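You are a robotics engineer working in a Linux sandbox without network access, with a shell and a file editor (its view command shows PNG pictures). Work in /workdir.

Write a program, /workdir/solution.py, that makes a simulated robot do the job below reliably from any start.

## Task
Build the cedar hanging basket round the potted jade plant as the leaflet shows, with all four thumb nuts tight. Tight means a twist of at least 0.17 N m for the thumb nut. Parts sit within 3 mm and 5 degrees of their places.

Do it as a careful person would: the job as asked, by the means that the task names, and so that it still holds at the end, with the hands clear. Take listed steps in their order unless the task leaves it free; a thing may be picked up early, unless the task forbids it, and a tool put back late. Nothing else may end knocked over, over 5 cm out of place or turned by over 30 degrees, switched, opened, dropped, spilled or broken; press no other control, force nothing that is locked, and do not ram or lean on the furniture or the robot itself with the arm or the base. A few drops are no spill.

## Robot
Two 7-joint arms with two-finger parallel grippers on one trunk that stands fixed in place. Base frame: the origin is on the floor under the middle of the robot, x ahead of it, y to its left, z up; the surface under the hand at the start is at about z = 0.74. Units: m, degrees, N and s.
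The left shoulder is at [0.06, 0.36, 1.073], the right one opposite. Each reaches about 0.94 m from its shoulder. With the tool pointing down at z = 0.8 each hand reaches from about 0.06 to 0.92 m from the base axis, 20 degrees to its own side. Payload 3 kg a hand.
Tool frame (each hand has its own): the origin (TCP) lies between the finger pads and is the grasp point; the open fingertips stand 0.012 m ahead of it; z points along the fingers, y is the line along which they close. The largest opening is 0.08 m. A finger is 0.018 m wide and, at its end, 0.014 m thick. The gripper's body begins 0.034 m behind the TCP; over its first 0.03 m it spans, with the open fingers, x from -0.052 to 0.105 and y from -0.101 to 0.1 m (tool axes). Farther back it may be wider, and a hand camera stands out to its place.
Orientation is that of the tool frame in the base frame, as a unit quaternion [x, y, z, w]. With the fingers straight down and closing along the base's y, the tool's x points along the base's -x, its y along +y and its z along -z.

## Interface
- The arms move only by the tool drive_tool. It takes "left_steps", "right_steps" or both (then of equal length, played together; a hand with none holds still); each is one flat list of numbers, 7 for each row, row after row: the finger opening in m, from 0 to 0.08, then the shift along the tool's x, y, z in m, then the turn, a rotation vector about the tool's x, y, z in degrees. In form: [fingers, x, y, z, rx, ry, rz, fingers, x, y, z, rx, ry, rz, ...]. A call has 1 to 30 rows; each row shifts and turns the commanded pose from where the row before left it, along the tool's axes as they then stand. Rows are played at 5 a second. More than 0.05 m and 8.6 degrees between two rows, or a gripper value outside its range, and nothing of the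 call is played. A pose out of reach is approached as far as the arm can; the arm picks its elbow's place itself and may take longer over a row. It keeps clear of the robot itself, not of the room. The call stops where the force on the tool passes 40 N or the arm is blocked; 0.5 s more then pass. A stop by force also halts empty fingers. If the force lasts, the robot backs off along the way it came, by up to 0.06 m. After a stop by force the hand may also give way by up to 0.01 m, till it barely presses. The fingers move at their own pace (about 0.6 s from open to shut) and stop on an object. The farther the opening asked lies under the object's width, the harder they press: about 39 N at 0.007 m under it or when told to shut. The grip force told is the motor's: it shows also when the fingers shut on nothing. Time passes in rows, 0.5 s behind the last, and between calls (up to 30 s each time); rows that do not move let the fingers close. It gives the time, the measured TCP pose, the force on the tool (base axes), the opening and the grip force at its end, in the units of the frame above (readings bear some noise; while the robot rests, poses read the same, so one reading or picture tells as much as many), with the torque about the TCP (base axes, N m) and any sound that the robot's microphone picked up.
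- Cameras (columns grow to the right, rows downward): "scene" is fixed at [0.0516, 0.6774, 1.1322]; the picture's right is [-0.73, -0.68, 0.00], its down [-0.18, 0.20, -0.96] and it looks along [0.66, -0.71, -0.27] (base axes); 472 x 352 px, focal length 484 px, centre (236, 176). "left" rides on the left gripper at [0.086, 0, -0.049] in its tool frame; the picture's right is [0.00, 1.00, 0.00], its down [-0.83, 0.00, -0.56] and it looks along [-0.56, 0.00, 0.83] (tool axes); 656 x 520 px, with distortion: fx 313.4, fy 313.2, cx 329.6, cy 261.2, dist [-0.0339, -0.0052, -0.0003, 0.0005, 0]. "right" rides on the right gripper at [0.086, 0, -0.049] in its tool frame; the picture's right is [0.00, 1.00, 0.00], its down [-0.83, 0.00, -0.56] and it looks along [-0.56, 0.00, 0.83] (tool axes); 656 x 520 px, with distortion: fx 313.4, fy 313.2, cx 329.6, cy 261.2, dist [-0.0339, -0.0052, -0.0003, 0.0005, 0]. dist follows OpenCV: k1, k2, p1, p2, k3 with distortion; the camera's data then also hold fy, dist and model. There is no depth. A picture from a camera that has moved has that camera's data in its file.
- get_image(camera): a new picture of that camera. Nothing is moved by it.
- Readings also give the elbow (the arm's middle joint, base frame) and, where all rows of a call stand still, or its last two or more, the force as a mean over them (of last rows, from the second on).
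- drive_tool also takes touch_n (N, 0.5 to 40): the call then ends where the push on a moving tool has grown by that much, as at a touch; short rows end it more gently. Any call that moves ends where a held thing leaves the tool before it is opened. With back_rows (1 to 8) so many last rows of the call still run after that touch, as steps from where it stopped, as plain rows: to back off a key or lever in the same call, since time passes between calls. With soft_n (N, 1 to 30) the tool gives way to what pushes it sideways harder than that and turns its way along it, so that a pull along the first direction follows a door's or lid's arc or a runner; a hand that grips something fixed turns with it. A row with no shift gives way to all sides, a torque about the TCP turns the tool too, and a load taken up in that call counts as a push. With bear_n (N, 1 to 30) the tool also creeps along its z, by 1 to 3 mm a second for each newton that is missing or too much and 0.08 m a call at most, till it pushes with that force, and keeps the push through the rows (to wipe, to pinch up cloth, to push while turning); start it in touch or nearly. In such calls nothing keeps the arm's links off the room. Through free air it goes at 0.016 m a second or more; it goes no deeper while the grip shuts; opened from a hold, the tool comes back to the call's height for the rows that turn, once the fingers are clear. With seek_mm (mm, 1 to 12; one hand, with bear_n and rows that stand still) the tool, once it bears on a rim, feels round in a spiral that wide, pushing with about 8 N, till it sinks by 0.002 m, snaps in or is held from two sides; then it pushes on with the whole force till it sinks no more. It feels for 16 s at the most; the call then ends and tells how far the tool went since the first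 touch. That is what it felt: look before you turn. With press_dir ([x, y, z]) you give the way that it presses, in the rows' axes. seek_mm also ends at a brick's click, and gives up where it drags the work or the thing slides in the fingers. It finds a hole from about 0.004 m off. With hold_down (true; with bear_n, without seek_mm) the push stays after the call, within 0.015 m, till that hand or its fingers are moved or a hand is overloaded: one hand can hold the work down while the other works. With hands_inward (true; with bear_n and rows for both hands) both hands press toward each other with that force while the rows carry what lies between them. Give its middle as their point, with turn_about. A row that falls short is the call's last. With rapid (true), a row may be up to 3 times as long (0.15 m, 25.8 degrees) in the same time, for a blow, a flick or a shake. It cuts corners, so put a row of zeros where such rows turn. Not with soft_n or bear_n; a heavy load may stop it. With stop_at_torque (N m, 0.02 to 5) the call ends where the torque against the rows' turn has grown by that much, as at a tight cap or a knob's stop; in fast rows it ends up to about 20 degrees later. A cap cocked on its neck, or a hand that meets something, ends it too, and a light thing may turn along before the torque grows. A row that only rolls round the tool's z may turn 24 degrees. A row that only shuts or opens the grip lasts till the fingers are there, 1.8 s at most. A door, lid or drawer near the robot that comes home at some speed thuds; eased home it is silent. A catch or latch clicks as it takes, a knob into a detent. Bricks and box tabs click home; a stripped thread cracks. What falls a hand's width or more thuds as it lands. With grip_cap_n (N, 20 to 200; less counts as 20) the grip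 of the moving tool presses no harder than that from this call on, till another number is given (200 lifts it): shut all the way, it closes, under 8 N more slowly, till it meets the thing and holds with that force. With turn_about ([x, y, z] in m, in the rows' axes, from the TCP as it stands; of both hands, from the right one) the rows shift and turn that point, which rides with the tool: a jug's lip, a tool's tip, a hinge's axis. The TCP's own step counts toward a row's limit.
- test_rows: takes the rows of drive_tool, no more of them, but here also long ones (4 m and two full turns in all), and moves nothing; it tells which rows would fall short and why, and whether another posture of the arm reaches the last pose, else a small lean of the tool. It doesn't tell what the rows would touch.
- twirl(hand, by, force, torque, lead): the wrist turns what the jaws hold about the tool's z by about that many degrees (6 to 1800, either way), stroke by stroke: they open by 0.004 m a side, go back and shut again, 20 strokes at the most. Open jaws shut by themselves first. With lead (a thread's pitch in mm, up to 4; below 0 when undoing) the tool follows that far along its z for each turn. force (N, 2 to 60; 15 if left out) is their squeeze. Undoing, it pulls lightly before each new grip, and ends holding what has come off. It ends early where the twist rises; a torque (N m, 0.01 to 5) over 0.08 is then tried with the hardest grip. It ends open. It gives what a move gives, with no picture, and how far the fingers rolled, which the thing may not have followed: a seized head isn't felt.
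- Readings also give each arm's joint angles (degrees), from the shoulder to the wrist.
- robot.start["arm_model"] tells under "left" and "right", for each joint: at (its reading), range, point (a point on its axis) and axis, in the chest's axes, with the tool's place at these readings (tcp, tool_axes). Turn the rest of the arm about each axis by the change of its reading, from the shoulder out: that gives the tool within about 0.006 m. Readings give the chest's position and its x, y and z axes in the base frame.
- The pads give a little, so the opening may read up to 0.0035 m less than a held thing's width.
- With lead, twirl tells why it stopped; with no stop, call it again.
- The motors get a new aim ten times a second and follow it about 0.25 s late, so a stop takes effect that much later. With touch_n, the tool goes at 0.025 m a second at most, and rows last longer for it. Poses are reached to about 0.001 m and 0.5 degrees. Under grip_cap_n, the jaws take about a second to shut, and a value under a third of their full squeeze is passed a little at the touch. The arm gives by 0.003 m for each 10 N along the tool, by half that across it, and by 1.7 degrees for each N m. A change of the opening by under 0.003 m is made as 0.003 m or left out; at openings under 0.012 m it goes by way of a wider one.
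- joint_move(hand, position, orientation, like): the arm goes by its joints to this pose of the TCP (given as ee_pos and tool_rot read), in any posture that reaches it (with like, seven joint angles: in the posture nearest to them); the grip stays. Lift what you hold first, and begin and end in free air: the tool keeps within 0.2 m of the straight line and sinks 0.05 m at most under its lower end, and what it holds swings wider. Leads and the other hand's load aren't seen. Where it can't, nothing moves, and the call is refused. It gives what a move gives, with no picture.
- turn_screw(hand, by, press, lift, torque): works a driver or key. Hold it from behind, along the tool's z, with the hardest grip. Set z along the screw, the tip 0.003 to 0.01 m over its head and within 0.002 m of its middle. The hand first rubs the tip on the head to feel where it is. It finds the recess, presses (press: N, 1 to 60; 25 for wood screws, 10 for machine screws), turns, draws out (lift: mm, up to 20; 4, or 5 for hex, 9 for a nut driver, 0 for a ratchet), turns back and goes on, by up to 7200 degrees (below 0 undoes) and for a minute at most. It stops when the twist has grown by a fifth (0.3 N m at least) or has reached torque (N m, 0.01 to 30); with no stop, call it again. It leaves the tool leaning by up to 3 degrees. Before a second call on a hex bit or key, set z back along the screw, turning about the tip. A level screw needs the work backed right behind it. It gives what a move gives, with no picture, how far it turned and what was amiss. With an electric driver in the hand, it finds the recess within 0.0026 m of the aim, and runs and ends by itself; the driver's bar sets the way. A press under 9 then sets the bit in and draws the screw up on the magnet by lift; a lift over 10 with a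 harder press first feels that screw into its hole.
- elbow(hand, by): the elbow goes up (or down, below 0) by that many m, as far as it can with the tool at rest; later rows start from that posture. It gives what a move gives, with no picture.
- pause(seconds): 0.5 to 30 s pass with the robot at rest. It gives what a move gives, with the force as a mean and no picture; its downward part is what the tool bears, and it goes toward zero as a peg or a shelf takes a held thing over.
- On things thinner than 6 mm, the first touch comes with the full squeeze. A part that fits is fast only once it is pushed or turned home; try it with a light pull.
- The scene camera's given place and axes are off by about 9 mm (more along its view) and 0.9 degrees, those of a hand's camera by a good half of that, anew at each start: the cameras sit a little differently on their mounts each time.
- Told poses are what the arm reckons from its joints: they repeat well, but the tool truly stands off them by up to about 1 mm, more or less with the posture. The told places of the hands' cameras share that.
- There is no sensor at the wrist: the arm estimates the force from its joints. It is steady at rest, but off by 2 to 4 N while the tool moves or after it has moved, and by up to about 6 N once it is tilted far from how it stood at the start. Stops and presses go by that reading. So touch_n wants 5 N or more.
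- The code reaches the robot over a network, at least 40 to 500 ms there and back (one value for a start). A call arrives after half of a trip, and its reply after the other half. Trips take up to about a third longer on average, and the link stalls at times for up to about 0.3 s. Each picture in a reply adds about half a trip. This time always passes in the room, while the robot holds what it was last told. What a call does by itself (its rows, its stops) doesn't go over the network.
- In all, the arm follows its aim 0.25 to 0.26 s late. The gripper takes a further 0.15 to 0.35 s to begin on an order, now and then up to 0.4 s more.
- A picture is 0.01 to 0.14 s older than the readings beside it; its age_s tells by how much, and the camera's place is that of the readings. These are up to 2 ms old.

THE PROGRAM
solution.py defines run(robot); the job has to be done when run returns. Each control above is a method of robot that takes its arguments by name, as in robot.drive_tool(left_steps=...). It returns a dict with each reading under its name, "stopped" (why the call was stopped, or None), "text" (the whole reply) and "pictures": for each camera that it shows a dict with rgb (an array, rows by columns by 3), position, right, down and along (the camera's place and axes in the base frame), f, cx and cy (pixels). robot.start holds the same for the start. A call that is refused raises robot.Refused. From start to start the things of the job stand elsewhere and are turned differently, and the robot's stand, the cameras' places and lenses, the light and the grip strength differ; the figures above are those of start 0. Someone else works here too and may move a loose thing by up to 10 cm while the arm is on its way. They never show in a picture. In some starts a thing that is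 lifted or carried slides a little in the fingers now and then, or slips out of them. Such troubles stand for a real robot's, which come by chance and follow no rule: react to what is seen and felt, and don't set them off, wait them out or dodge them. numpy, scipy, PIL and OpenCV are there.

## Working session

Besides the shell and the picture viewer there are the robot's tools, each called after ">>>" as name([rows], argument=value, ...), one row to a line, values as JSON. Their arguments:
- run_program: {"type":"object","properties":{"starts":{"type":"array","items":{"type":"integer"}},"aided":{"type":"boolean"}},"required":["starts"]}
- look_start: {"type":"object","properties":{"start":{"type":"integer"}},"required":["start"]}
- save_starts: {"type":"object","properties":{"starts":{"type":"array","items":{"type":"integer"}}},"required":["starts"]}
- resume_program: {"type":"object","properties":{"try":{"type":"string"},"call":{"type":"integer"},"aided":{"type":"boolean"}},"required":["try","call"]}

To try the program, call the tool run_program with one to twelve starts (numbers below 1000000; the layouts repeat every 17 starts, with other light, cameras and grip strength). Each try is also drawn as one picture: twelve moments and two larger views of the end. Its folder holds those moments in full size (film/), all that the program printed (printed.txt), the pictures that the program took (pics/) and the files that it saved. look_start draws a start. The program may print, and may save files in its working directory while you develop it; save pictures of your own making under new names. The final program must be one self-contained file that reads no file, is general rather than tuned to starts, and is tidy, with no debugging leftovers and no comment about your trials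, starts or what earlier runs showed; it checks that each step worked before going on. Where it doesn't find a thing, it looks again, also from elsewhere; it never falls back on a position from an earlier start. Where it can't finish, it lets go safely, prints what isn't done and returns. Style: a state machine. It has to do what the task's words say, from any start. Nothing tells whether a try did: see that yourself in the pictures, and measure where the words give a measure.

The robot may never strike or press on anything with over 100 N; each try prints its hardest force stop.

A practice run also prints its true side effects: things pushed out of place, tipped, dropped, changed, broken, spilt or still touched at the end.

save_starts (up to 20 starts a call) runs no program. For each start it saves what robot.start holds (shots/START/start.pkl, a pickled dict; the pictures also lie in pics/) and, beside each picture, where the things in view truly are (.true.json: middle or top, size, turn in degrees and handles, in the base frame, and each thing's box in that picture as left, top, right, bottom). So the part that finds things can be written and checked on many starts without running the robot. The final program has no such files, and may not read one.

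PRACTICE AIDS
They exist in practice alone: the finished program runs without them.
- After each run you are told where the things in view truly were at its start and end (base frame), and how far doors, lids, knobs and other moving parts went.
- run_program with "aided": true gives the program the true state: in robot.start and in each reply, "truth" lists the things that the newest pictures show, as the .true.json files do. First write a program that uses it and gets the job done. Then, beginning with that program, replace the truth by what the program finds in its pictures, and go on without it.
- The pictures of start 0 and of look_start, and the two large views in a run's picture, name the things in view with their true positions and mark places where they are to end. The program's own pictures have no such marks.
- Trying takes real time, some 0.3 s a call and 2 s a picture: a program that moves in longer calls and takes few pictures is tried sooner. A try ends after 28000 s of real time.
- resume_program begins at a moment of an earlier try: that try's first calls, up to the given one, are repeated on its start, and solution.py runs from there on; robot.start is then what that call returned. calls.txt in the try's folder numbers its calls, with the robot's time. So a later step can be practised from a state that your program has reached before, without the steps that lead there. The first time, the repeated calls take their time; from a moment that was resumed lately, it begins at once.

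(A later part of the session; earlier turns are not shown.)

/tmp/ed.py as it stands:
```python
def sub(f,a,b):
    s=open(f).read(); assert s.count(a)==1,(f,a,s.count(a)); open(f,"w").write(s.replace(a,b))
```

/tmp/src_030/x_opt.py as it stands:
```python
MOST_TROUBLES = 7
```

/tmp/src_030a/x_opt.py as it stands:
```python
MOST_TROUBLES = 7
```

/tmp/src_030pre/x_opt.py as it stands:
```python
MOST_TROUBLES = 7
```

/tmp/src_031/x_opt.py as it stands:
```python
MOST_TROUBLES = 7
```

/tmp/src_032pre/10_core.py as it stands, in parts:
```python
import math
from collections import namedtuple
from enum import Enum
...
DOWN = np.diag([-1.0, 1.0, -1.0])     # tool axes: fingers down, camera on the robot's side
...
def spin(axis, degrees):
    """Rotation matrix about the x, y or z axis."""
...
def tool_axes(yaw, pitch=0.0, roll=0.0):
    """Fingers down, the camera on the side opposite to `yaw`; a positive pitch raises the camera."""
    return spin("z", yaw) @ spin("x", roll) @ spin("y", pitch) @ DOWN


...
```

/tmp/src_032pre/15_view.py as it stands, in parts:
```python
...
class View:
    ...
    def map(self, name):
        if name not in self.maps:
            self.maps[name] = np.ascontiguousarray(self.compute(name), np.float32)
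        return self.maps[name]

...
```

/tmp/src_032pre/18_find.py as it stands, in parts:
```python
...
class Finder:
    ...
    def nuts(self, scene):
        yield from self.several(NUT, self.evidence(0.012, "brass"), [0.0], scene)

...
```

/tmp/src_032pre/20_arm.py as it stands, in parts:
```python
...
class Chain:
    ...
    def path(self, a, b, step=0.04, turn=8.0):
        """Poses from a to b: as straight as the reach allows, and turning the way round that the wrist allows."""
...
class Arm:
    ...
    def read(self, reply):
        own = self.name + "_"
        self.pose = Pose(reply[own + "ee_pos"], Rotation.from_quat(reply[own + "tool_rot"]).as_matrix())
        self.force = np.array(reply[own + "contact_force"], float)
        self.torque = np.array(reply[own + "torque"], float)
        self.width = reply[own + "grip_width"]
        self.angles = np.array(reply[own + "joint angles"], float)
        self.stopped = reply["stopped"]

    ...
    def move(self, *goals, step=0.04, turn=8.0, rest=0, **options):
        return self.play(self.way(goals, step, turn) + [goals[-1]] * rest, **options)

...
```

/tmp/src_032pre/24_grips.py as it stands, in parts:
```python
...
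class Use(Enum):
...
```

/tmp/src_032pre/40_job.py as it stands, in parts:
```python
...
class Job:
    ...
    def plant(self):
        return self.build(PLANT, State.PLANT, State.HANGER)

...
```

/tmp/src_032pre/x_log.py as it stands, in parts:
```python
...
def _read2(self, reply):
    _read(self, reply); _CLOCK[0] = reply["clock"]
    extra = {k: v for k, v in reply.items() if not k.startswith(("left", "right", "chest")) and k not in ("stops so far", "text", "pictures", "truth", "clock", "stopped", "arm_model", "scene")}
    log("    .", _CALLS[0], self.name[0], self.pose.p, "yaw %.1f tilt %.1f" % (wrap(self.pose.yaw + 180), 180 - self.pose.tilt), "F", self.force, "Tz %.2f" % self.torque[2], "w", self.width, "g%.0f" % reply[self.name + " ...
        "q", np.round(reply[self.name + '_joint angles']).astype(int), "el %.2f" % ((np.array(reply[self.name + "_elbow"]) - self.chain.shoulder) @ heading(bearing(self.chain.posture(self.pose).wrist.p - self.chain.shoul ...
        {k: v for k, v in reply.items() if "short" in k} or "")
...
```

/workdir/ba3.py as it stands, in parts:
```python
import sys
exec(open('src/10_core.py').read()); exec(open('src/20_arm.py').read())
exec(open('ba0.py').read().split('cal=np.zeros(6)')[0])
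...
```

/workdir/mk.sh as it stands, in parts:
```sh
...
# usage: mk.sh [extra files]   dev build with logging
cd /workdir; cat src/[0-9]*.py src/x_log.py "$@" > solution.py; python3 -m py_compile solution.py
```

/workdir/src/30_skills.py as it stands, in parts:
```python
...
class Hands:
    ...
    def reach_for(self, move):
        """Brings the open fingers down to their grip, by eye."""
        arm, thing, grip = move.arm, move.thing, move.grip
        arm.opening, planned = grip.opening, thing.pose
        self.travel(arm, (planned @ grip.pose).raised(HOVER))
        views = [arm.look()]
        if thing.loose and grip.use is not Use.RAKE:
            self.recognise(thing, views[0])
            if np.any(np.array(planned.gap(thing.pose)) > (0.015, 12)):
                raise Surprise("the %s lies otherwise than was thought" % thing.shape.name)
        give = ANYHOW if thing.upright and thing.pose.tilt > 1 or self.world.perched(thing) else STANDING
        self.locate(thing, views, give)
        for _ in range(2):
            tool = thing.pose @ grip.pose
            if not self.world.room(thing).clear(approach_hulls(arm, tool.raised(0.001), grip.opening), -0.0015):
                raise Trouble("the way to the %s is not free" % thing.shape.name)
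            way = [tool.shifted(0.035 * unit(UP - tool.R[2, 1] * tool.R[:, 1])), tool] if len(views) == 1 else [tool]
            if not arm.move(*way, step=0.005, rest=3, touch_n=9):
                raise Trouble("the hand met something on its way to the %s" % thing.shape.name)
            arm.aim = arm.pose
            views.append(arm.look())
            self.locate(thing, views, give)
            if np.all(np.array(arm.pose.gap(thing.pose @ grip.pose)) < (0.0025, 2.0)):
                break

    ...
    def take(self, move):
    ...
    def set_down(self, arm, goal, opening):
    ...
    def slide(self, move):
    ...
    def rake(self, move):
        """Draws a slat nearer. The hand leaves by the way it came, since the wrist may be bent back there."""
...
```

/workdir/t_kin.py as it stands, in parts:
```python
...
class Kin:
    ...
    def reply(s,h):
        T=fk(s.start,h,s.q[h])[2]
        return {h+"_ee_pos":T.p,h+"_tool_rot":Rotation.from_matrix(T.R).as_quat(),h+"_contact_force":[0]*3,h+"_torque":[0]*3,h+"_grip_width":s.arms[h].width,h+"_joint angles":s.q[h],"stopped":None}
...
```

```bash
cd /workdir; python3 - <<'E'
import sys; sys.path.insert(0,'/tmp')
from ed import sub
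sub('src/10_core.py', "import math\n", '''"""Builds the cedar hanging basket round the potted jade plant.

The hands' cameras are calibrated on the holes in the parts, and each part is found by fitting its known form to the
pictures. The basket's floor is drawn within reach of both arms. Then come, in the leaflet's order, three layers of
slats, the plant, the hanger and the four thumb nuts. `Job` is the state machine, `World` plans and `Hands` act.
After any trouble the hands are freed, everything is looked for anew, and the work goes on from what is found.

Units are m, degrees, N and s; poses are in the robot's base frame unless it says otherwise.
"""
import math
''')
E
cat src/[0-9]*.py > /tmp/final.py; cat > /tmp/unused.py <<'E'
import ast,re,collections
src=open('/tmp/final.py').read(); t=ast.parse(src)
uses=collections.Counter()
for n in ast.walk(t):
    if isinstance(n,ast.Name) and isinstance(n.ctx,ast.Load): uses[n.id]+=1
    if isinstance(n,ast.Attribute) and isinstance(n.ctx,ast.Load): uses[n.attr]+=1
for n in ast.walk(t):
    if isinstance(n,(ast.FunctionDef,ast.ClassDef)) and not uses[n.name] and not n.name.startswith('__'): print('def',n.name)
    if isinstance(n,(ast.Name,ast.Attribute)) and isinstance(n.ctx,ast.Store):
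        k=getattr(n,'id',None) or n.attr
        if not uses[k] and k!='_': print('var',k,n.lineno)
    if isinstance(n,ast.alias) and not uses[(n.asname or n.name)]: print('import',n.name)
    if isinstance(n,ast.FunctionDef):
        loc={x.id for x in ast.walk(n) if isinstance(x,ast.Name) and isinstance(x.ctx,ast.Load)}
        for a in n.args.args:
            if a.arg not in loc and a.arg!='self': print('arg',n.name,a.arg)
        for x in ast.walk(n):
            if isinstance(x,ast.Name) and isinstance(x.ctx,ast.Store) and x.id not in loc and x.id!='_': print('local',n.name,x.id)
print(max(map(len,src.split('\n'))), sum(len(l)>140 for l in src.split('\n')), sum(len(l)>130 for l in src.split('\n')), sum(len(l)>120 for l in src.split('\n')))
E
python3 /tmp/unused.py; grep -n "tool_axes(.*,.*,.*)" /tmp/final.py | cut -c1-150 | head; sleep 240; tail -3 /tmp/near_nut.txt /tmp/near_slat.txt; tail -20 /tmp/plan.txt | cut -c1-200
```

```text
local perform thing
def survey
def check
def recover
var force 1138
147 4 22 76
72:def tool_axes(yaw, pitch=0.0, roll=0.0):
1359:    return Grip(use, Pose(0.009 * UP, tool_axes(yaw, pitch)), NUT_OPENING, NUT_WIDTH, abs(pitch) / 100)
1368:        yield Grip(Use.BUILD, Pose(0.129 * UP, tool_axes(yaw, pitch)), 0.04, 0.0165, pitch / 50)
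1376:        yield Grip(Use.CARRY, Pose(0.195 * UP, tool_axes(yaw, pitch)), 0.06, 0.026, pitch / 100)
1832:                tools = [Pose(nut + z * UP, tool_axes(yaw, pitch)) for z in (0.009, 0.035)]
{'slat': [4, 68, 0, 0, 42], 'nut': [54, 36, 0, 0, 0], 'plant': [2, 0, 0, 0, 0], 'hanger': [6, 28, 0, 0, 0]}
start35 18 moves, plan 3s: r:Bs(0.46,-0.04)>(0.39,-0.00) r:Bn(0.54,-0.24)>(0.42,-0.27) l:Bn(0.54,-0.12)>(0.39,-0.15) l:Bn(0.56,-0.06)>(0.48,0.03) [-95] r:Sf(0.72,-0.16)>(0.55,-0.14) r:*s(0.39,-0.00)>(
start36 17 moves, plan 3s: r:Bn(0.60,-0.06)>(0.54,0.09) [-90] r:Sf(0.75,-0.13)>(0.57,-0.14) l:*s(0.40,0.01)>(0.49,-0.14) r:*s(0.62,0.14)>(0.65,-0.14) l:*s(0.68,0.10)>(0.57,-0.06) l:*s(0.73,0.14)>(0.57
start37 17 moves, plan 3s: l:Bn(0.52,-0.21)>(0.39,-0.21) l:Bn(0.52,-0.09)>(0.42,-0.06) [85] r:Sf(0.71,-0.13)>(0.57,-0.12) l:*s(0.69,0.12)>(0.49,-0.11) r:*s(0.48,0.13)>(0.65,-0.13) l:*s(0.63,0.18)>(0.5
start38 17 moves, plan 3s: l:Bn(0.50,-0.07)>(0.48,0.03) l:Bn(0.55,-0.03)>(0.69,0.03) l:Bn(0.58,-0.20)>(0.42,-0.21) [-85] r:Sf(0.72,-0.16)>(0.57,-0.12) r:*s(0.39,0.07)>(0.49,-0.13) r:*s(0.51,0.12)>(0.6
start39 19 moves, plan 6s: r:Bs(0.42,0.01)>(0.45,0.15) r:Bn(0.45,-0.11)>(0.39,-0.21) r:Cn(0.54,-0.15)>(0.42,-0.27) l:Bs(0.57,0.11)>(0.60,0.21) r:Cn(0.57,-0.21)>(0.39,0.18) [90] r:Sf(0.71,-0.13)>(0.53,
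start40 15 moves, plan 3s: r:Bs(0.55,-0.15)>(0.60,-0.42) [-90] r:Sf(0.73,-0.13)>(0.55,-0.12) l:*s(0.59,0.13)>(0.47,-0.12) r:*s(0.44,0.13)>(0.63,-0.12) r:*s(0.60,-0.42)>(0.55,-0.20) l:*s(0.71,0.22)>(0.
start41 18 moves, plan 4s: l:Bn(0.55,0.00)>(0.48,0.06) l:Bn(0.56,-0.20)>(0.39,-0.24) l:Bn(0.58,-0.15)>(0.39,-0.15) [-100] r:Sf(0.73,-0.10)>(0.55,-0.12) l:*s(0.57,0.13)>(0.47,-0.11) r:*s(0.62,0.12)>(0.
start42 20 moves, plan 5s: r:Bs(0.52,-0.00)>(0.51,0.18) r:Bn(0.62,-0.20)>(0.69,-0.33) l:Bn(0.63,-0.09)>(0.39,-0.09) r:Cn(0.66,-0.27)>(0.75,-0.33) [-95] r:Sf(0.79,-0.18)>(0.55,-0.06) tidy r:Bs(0.77,-0.
start49 22 moves, plan 6s: r:Bs(0.48,-0.03)>(0.39,0.15) r:Bp(0.52,-0.24)>(0.48,-0.36) l:Bs(0.62,0.10)>(0.51,0.24) r:Bn(0.63,-0.25)>(0.60,-0.33) l:Bn(0.64,-0.13)>(0.39,-0.12) l:Bs(0.71,0.09)>(0.69,0.21tail: option used in invalid context -- 3
```

```bash
cd /workdir; python3 - <<'E'
import sys; sys.path.insert(0,'/tmp')
from ed import sub
sub('src/10_core.py', "def tool_axes(yaw, pitch=0.0, roll=0.0):", "def tool_axes(yaw, pitch=0.0):")
sub('src/10_core.py', """spin("z", yaw) @ spin("x", roll) @ spin("y", pitch) @ DOWN""", """spin("z", yaw) @ spin("y", pitch) @ DOWN""")
sub('src/30_skills.py', """        arm, thing, grip = move.arm, move.thing, move.grip
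        if grip.use in (Use.SLIDE, Use.TUG):
            self.slide(move)
        elif grip.use is Use.RAKE:
            self.rake(move)
        else:
            self.take(move)
            self.set_down(arm, move.goal, grip.opening)""", """        if move.grip.use in (Use.SLIDE, Use.TUG):
            self.slide(move)
        elif move.grip.use is Use.RAKE:
            self.rake(move)
        else:
            self.take(move)
            self.set_down(move.arm, move.goal, move.grip.opening)""")
sub('src/20_arm.py', """        self.force = np.array(reply[own + "contact_force"], float)
""", "")
sub('src/x_log.py', '"F", self.force,', '"F", np.array(reply[self.name + "_contact_force"]),')
E
for f in /tmp/near_nut.txt /tmp/near_slat.txt; do tail -n 3 $f | cut -c1-200; done; grep -c "" /tmp/plan.txt; grep -i "trouble\|error\|fail" /tmp/plan.txt | cut -c1-200; pgrep -af "t_plan|t_near"; grep -n "^.\{131,\}" src/[0-9]*.py | cut -c1-60
```

```text
10
12490 timeout 560 python3 t_near.py nut 5 40
src/12_shapes.py:99:                outward = self.round[(se
src/12_shapes.py:213:        ways += [(spin("y", 180), 0.0)]
src/18_find.py:47:    return all(np.abs((thing.pose.inverse(
src/18_find.py:207:            if len(poses) < count and all
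src/18_find.py:232:            trials = sorted((trial for tr
src/18_find.py:233:        return [Thing(lost.shape, pose) f
src/20_arm.py:64:        return span, out - self.fore * math
src/20_arm.py:73:        outward = unit(max(forearm @ ahead 
src/20_arm.py:188:        """The upper arm winds up as the h
src/22_room.py:30:WRIST = Hull([((-r, -r, -0.045), (r, r, z)
src/26_world.py:58:            if aside < 0.0022 and -0.006 
src/26_world.py:153:            asides = [way * length * sid
src/26_world.py:178:                             Move(arm, t
src/26_world.py:216:            found += [(cost, Pose([*plac
src/26_world.py:258:                if self.access(arm, goal
src/26_world.py:339:        return move and move._replace(gr
src/26_world.py:361:        move = self.perched(part) and se
src/26_world.py:457:            met = [self.access(arm, pose
src/30_skills.py:309:        stroke = max(world.strokes(worl
src/30_skills.py:329:            width, pace = (min(stroke.w
src/40_job.py:61:        poses = [arm.chain.within(Pose(asid
src/40_job.py:100:        fallen = list(filter(self.world.pe
tail: cannot open '/tmp/near_slat.txt' for reading: No such file or directory
```

```bash
cd /workdir && cat /tmp/near_nut.txt /tmp/near_slat.txt; ps aux | grep -c "t_near"; grep -n "^.\{131,\}" src/[0-9]*.py; cat mk.sh; cat src/x_opt.py; wc -l src/[0-9]*.py
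```

```text
3
src/12_shapes.py:99:                outward = self.round[(self.round @ across > limit) != (way * (height - end) > self.gloss * np.linalg.norm(across))]
src/12_shapes.py:213:        ways += [(spin("y", 180), 0.0)] + [(spin("z", yaw) @ spin("y", tilt), 0.0) for tilt in NUT_TILTS for yaw in range(0, 360, 30)]
src/18_find.py:47:    return all(np.abs((thing.pose.inverse() @ pose)(shape.cloud)[:, :2]).max(1).min() > 0.085 for thing in scene if thing.shape is FLOOR)
src/18_find.py:207:            if len(poses) < count and all(pose.gap(other)[0] > 0.015 or abs(pose.R[:, 0] @ other.R[:, 0]) < 0.975 for other in poses):
src/18_find.py:232:            trials = sorted((trial for trial in trials if is_new(Thing(lost.shape, trial.pose), scene)), key=lambda trial: -trial.share)[:keep]
src/18_find.py:233:        return [Thing(lost.shape, pose) for share, pose in trials if share > 0.55 and pose(lost.shape.cloud)[:, 2].min() > self.level - 0.004]
src/20_arm.py:64:        return span, out - self.fore * math.cos(slope + self.kink), np.array([x, y, out * math.tan(slope)]) * math.cos(slope) / out
src/20_arm.py:73:        outward = unit(max(forearm @ ahead + 0.15, 0.2) * ahead + (forearm @ aside) * aside)     # a sideways lean swings the wrist round
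src/20_arm.py:188:        """The upper arm winds up as the hand moves about, which swings the elbow out; this turns it back, unless the forearm winds up instead."""
src/22_room.py:30:WRIST = Hull([((-r, -r, -0.045), (r, r, z)) for r, z in ((0.053, 0.1), (0.046, 0.115), (0.036, 0.125), (0.022, 0.131))], 0.01, rounded=True)
src/26_world.py:58:            if aside < 0.0022 and -0.006 < above < highest + 0.003 and place.tilt < tilt and abs(wrap(place.yaw - seat.yaw, 180)) < turn:
src/26_world.py:153:            asides = [way * length * side + out * unit(outward) for length, out in ((0.05, 0.04), (0.035, 0), (0.02, 0)) for way in (1, -1)]
src/26_world.py:178:                             Move(arm, thing, grip, goal, None)) for goal in goals(arm, grip) if arm.chain.reaches(goal @ grip.pose)]
src/26_world.py:216:            found += [(cost, Pose([*place, turned.p[2]], turned.R)) for cost, place, out in zip(costs, places, np.all(far, 0)) if not out]
src/26_world.py:258:                if self.access(arm, goal @ grip.pose, grip.opening, room) != [] or not room.clear(thing_hull(SLAT, goal, 0.015 * (length > 0.02))):
src/26_world.py:339:        return move and move._replace(grip=move.grip._replace(use=Use.CARRY, pose=roll @ move.grip.pose), goal=move.goal @ roll.inverse())
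src/26_world.py:361:        move = self.perched(part) and self.lay_flat(part, good) or part.shape is NUT and part.pose.tilt < 60 and self.shift(part, False)
src/26_world.py:457:            met = [self.access(arm, pose @ grip.pose, grip.opening, others if i else whole) for i, pose in enumerate(poses[::2] + [goal])]
src/30_skills.py:309:        stroke = max(world.strokes(world.floor.pose, seat), key=lambda s: min(s.width, 100) + s.pitch - s.arm.pose.gap(nut.pose)[0])
src/30_skills.py:329:            width, pace = (min(stroke.width, 45), 2.5) if stood or turned + stroke.width > THREAD_TURN - 60 else (stroke.width, 8.0)
src/40_job.py:61:        poses = [arm.chain.within(Pose(aside + (x, y, z + lift), tool_axes(yaw, pitch))) for x, y, z, yaw, pitch in SURVEY[arm.name]]
src/40_job.py:100:        fallen = list(filter(self.world.perched, self.world.things)) or [thing for thing in self.world.things if not thing.upright]
#!/bin/bash
# usage: mk.sh [extra files]   dev build with logging
cd /workdir; cat src/[0-9]*.py src/x_log.py "$@" > solution.py; python3 -m py_compile solution.py
MOST_TROUBLES = 10
   124 src/10_core.py
   254 src/12_shapes.py
   133 src/15_view.py
   106 src/16_fit.py
   109 src/17_calib.py
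   269 src/18_find.py
   219 src/20_arm.py
    95 src/22_room.py
   123 src/24_grips.py
   516 src/26_world.py
   373 src/30_skills.py
   173 src/40_job.py
  2494 totalcat: /tmp/near_slat.txt: No such file or directory
```

```bash
cd /workdir && ps aux | grep "t_near" | head; for f in 12_shapes:95,101 12_shapes:209,215 18_find:43,48 18_find:203,209 18_find:226,234 20_arm:58,76 20_arm:186,190 22_room:28,32 26_world:55,60 26_world:150,155 26_world:175,180 26_world:213,218 26_world:255,260 26_world:336,340 26_world:358,363 26_world:454,459 30_skills:307,311 30_skills:327,331 40_job:59,63 40_job:98,102; do n=${f%%:*}; r=${f##*:}; echo "--- $n $r"; sed -n ${r}p src/$n.py; done
```

```text
agent    12490  0.0  0.0   7696  3220 ?        S    18:23   0:00 timeout 560 python3 t_near.py nut 5 40
agent    12617  0.0  0.0   4320  2636 ?        S    18:28   0:00 grep t_near
--- 12_shapes 95,101
                outward = cosine * unit(across) + sine * np.cross(self.axis, unit(across)) + 0 * along
                parts.append((self.skin(along, outward), self.axis + self.flare * outward, outward))
        if self.radius > 0.0025:
            for end, way in ((0.0, -1), (self.length, 1)):
                outward = self.round[(self.round @ across > limit) != (way * (height - end) > self.gloss * np.linalg.norm(across))]
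                parts.append((self.skin(end, outward), np.cross(self.axis, outward), outward + way * self.axis))
        return [np.vstack(column) for column in zip(*parts)]
--- 12_shapes 209,215
    ways = [(np.eye(3), 0.0)]
    if shape is SLAT:
        ways = product((np.eye(3), spin("x", 90)), np.arange(-0.096, 0.1, 0.012))
    if shape is NUT:
        ways += [(spin("y", 180), 0.0)] + [(spin("z", yaw) @ spin("y", tilt), 0.0) for tilt in NUT_TILTS for yaw in range(0, 360, 30)]
    return [lying(shape, turn @ axes, pose.p + along * turn[:, 0], level) for axes, along in ways]

--- 18_find 43,48


def is_free(shape, pose, scene):
    """Whether a pose keeps a part off the place that the basket takes up."""
    return all(np.abs((thing.pose.inverse() @ pose)(shape.cloud)[:, :2]).max(1).min() > 0.085 for thing in scene if thing.shape is FLOOR)

--- 18_find 203,209
            top = origin + step * (half + np.array(np.unravel_index(score.argmax(), score.shape)))
            found.append(Trial(score.max(), Pose(top - SLAT_SIDE / 2 * axes[:, 2], axes)))
        poses = []
        for _, pose in sorted(found, key=lambda trial: -trial.share):
            if len(poses) < count and all(pose.gap(other)[0] > 0.015 or abs(pose.R[:, 0] @ other.R[:, 0]) < 0.975 for other in poses):
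                poses.append(pose)
        return poses
--- 18_find 226,234

    def perched(self, lost, scene):
        """A lost part that lies or leans on something, if the views show one."""
        trials = [Trial(0.0, pose) for pose in self.perches(lost, scene)]
        for keep in (6, 3, 1):
            trials = [self.tried(Thing(lost.shape, pose), pose, scene, ANYHOW) for _, pose in trials]
            trials = sorted((trial for trial in trials if is_new(Thing(lost.shape, trial.pose), scene)), key=lambda trial: -trial.share)[:keep]
        return [Thing(lost.shape, pose) for share, pose in trials if share > 0.55 and pose(lost.shape.cloud)[:, 2].min() > self.level - 0.004]

--- 20_arm 58,76
    def reach_to(self, wrist):
        """With the elbow up: the distance to the wrist, how far ahead the elbow is, and the forearm's direction."""
        x, y, z = wrist - self.shoulder
        out, span = math.hypot(x, y), math.hypot(x, y, z)
        dip = math.acos(min((span ** 2 + self.fore ** 2 - self.upper ** 2) / (2 * span * self.fore), 1))
        slope = math.atan2(z, out) - dip - self.kink
        return span, out - self.fore * math.cos(slope + self.kink), np.array([x, y, out * math.tan(slope)]) * math.cos(slope) / out

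    def posture(self, pose):
        """Spare reach, how far ahead the elbow is, the last two joints' angles, and the wrist's frame."""
        z = pose.R[:, 2]
        flange = pose.p - self.length * z
        ahead = unit(cross(z, cross(UP, flange - self.shoulder)))
        aside, forearm = cross(z, ahead), self.reach_to(flange - self.crank * ahead)[2]
        bend = math.degrees(math.asin(forearm @ ahead))
        outward = unit(max(forearm @ ahead + 0.15, 0.2) * ahead + (forearm @ aside) * aside)     # a sideways lean swings the wrist round
        wrist = flange - self.crank * outward
        span, elbow, forearm = self.reach_to(wrist)
        hinge = cross(z, outward) * np.sign(self.shoulder[1])
--- 20_arm 186,190

    def unwind(self):
        """The upper arm winds up as the hand moves about, which swings the elbow out; this turns it back, unless the forearm winds up instead."""
        for _ in range(4):
            like = self.chain.unwound(self.angles)
--- 22_room 28,32
               ((-0.056, -0.056, -0.265), (0.056, 0.056, -0.155))], 0.005, rounded=True)
# In the wrist's frame: x toward the elbow, z along the wrist's hinge toward the robot's middle.
WRIST = Hull([((-r, -r, -0.045), (r, r, z)) for r, z in ((0.053, 0.1), (0.046, 0.115), (0.036, 0.125), (0.022, 0.131))], 0.01, rounded=True)
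FOREARM = Hull([((0.02, -0.05, 0.03), (0.12, 0.05, 0.11)), ((0.02, -0.035, 0.11), (0.12, 0.035, 0.13)),
                ((0.12, -0.055, -0.055), (0.22, 0.055, 0.1)),
--- 26_world 55,60
        highest, tilt, turn = (THREAD_LENGTH, 8.0, 180.0) if part.shape is NUT else (0.0, 2.5, 4.0)
        for seat in self.open_seats(part.shape):
            aside, above = np.linalg.norm((place.p - seat.p)[:2]), place.p[2] - seat.p[2]
            if aside < 0.0022 and -0.006 < above < highest + 0.003 and place.tilt < tilt and abs(wrap(place.yaw - seat.yaw, 180)) < turn:
                part.base, part.place = self.floor, flat_pose(*place.p[:2], seat.p[2] + np.clip(above, 0, highest), place.yaw)
        return not part.loose
--- 26_world 150,155
            asides = [outward, 0.7 * outward, -outward]
        if arm.load.shape is NUT:
            side = over.R[:, 1] * np.copysign(1, over.R[:, 1] @ (arm.pose.p - over.p))
            asides = [way * length * side + out * unit(outward) for length, out in ((0.05, 0.04), (0.035, 0), (0.02, 0)) for way in (1, -1)]
        room = self.room(arm.load)
        tools = sorted(map(over.shifted, asides), key=lambda tool: tool(arm.load.place.p)[0] < NEAREST + 0.07)
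--- 26_world 175,180
        for thing in things:
            for cost, arm, grip in self.grips(thing, uses):
                options += [(cost + self.strain(arm, goal @ grip.pose) + thing.pose.gap(goal)[0] + thing.pose.gap(goal)[1] / 900,
                             Move(arm, thing, grip, goal, None)) for goal in goals(arm, grip) if arm.chain.reaches(goal @ grip.pose)]
        options.sort(key=lambda option: option[0])
        rooms, best = {}, None
--- 26_world 213,218
            places = GRID[::12, ::12][overlap[::12, ::12] < 0.5]
            far = [np.linalg.norm(places - arm.chain.shoulder[:2], axis=1) > 0.76 for arm in self.arms]
            costs = np.linalg.norm(places - turned.p[:2], axis=1) + turned.gap(thing.pose)[1] / 1000 + 0.08 * np.any(far, 0)
            found += [(cost, Pose([*place, turned.p[2]], turned.R)) for cost, place, out in zip(costs, places, np.all(far, 0)) if not out]
        return [pose for _, pose in sorted(found, key=lambda entry: entry[0])]

--- 26_world 255,260
                continue
            for length in np.arange(0.01, 0.13, 0.01):
                goal = thing.pose.shifted(length * way)
                if self.access(arm, goal @ grip.pose, grip.opening, room) != [] or not room.clear(thing_hull(SLAT, goal, 0.015 * (length > 0.02))):
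                    break
                if length > 0.025 and good(goal.shifted(-0.01 * way)):
--- 26_world 336,340
        slat.pose = pose @ roll
        move = self.shift(slat, False, lambda spot: good(spot @ roll.inverse())) if slat.pose.tilt < 60 else None
        slat.pose = pose
        return move and move._replace(grip=move.grip._replace(use=Use.CARRY, pose=roll @ move.grip.pose), goal=move.goal @ roll.inverse())

--- 26_world 358,363
                return self.holds(landed, (Use.BUILD,), later, 1)
            return any(swing.helps and not met for _, swing, met in self.swings(landed, room))

        move = self.perched(part) and self.lay_flat(part, good) or part.shape is NUT and part.pose.tilt < 60 and self.shift(part, False)
        if move:
            return move
--- 26_world 454,459
                   for grip in grips for arm in self.arms if swept is not None]
        best = None
        for _, arm, grip in sorted(options, key=lambda option: option[0]):
            met = [self.access(arm, pose @ grip.pose, grip.opening, others if i else whole) for i, pose in enumerate(poses[::2] + [goal])]
            rolls = [arm.chain.posture(pose @ grip.pose).roll for pose in poses]
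            if None not in met and np.ptp(rolls) < 150:
--- 30_skills 307,311
        """Turns a nut down, stroke by stroke, till it has stood the twist three times running."""
        world, seat = self.world, self.world.seat_of(nut)
        stroke = max(world.strokes(world.floor.pose, seat), key=lambda s: min(s.width, 100) + s.pitch - s.arm.pose.gap(nut.pose)[0])
        if stroke.width < 30:
            raise Trouble("there is no room to turn the nut")
--- 30_skills 327,331
            unloaded.append(arm.torque[2])
            limit = (FULL_TWIST if turned < THREAD_TURN + 180 else PROOF_TWIST) + np.median(unloaded) - arm.torque[2]
            width, pace = (min(stroke.width, 45), 2.5) if stood or turned + stroke.width > THREAD_TURN - 60 else (stroke.width, 8.0)
            free = arm.move(tool(stroke.high - width), turn=pace, rest=1, stop_at_torque=float(max(limit, 0.1)))
            if not free and "torque" not in arm.stopped:
--- 40_job 59,63
        lift = max([thing.cloud[:, 2].max() - 0.99 for thing in self.world.things] + [0.0]) if self.world else 0.0
        aside = min(0.015 * self.troubles, 0.04) * heading(137.5 * self.troubles)
        poses = [arm.chain.within(Pose(aside + (x, y, z + lift), tool_axes(yaw, pitch))) for x, y, z, yaw, pitch in SURVEY[arm.name]]
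        views = []
        arm.opening = OPEN
--- 40_job 98,102

    def upright(self):
        fallen = list(filter(self.world.perched, self.world.things)) or [thing for thing in self.world.things if not thing.upright]
        if not fallen:
            return State.SITE
```

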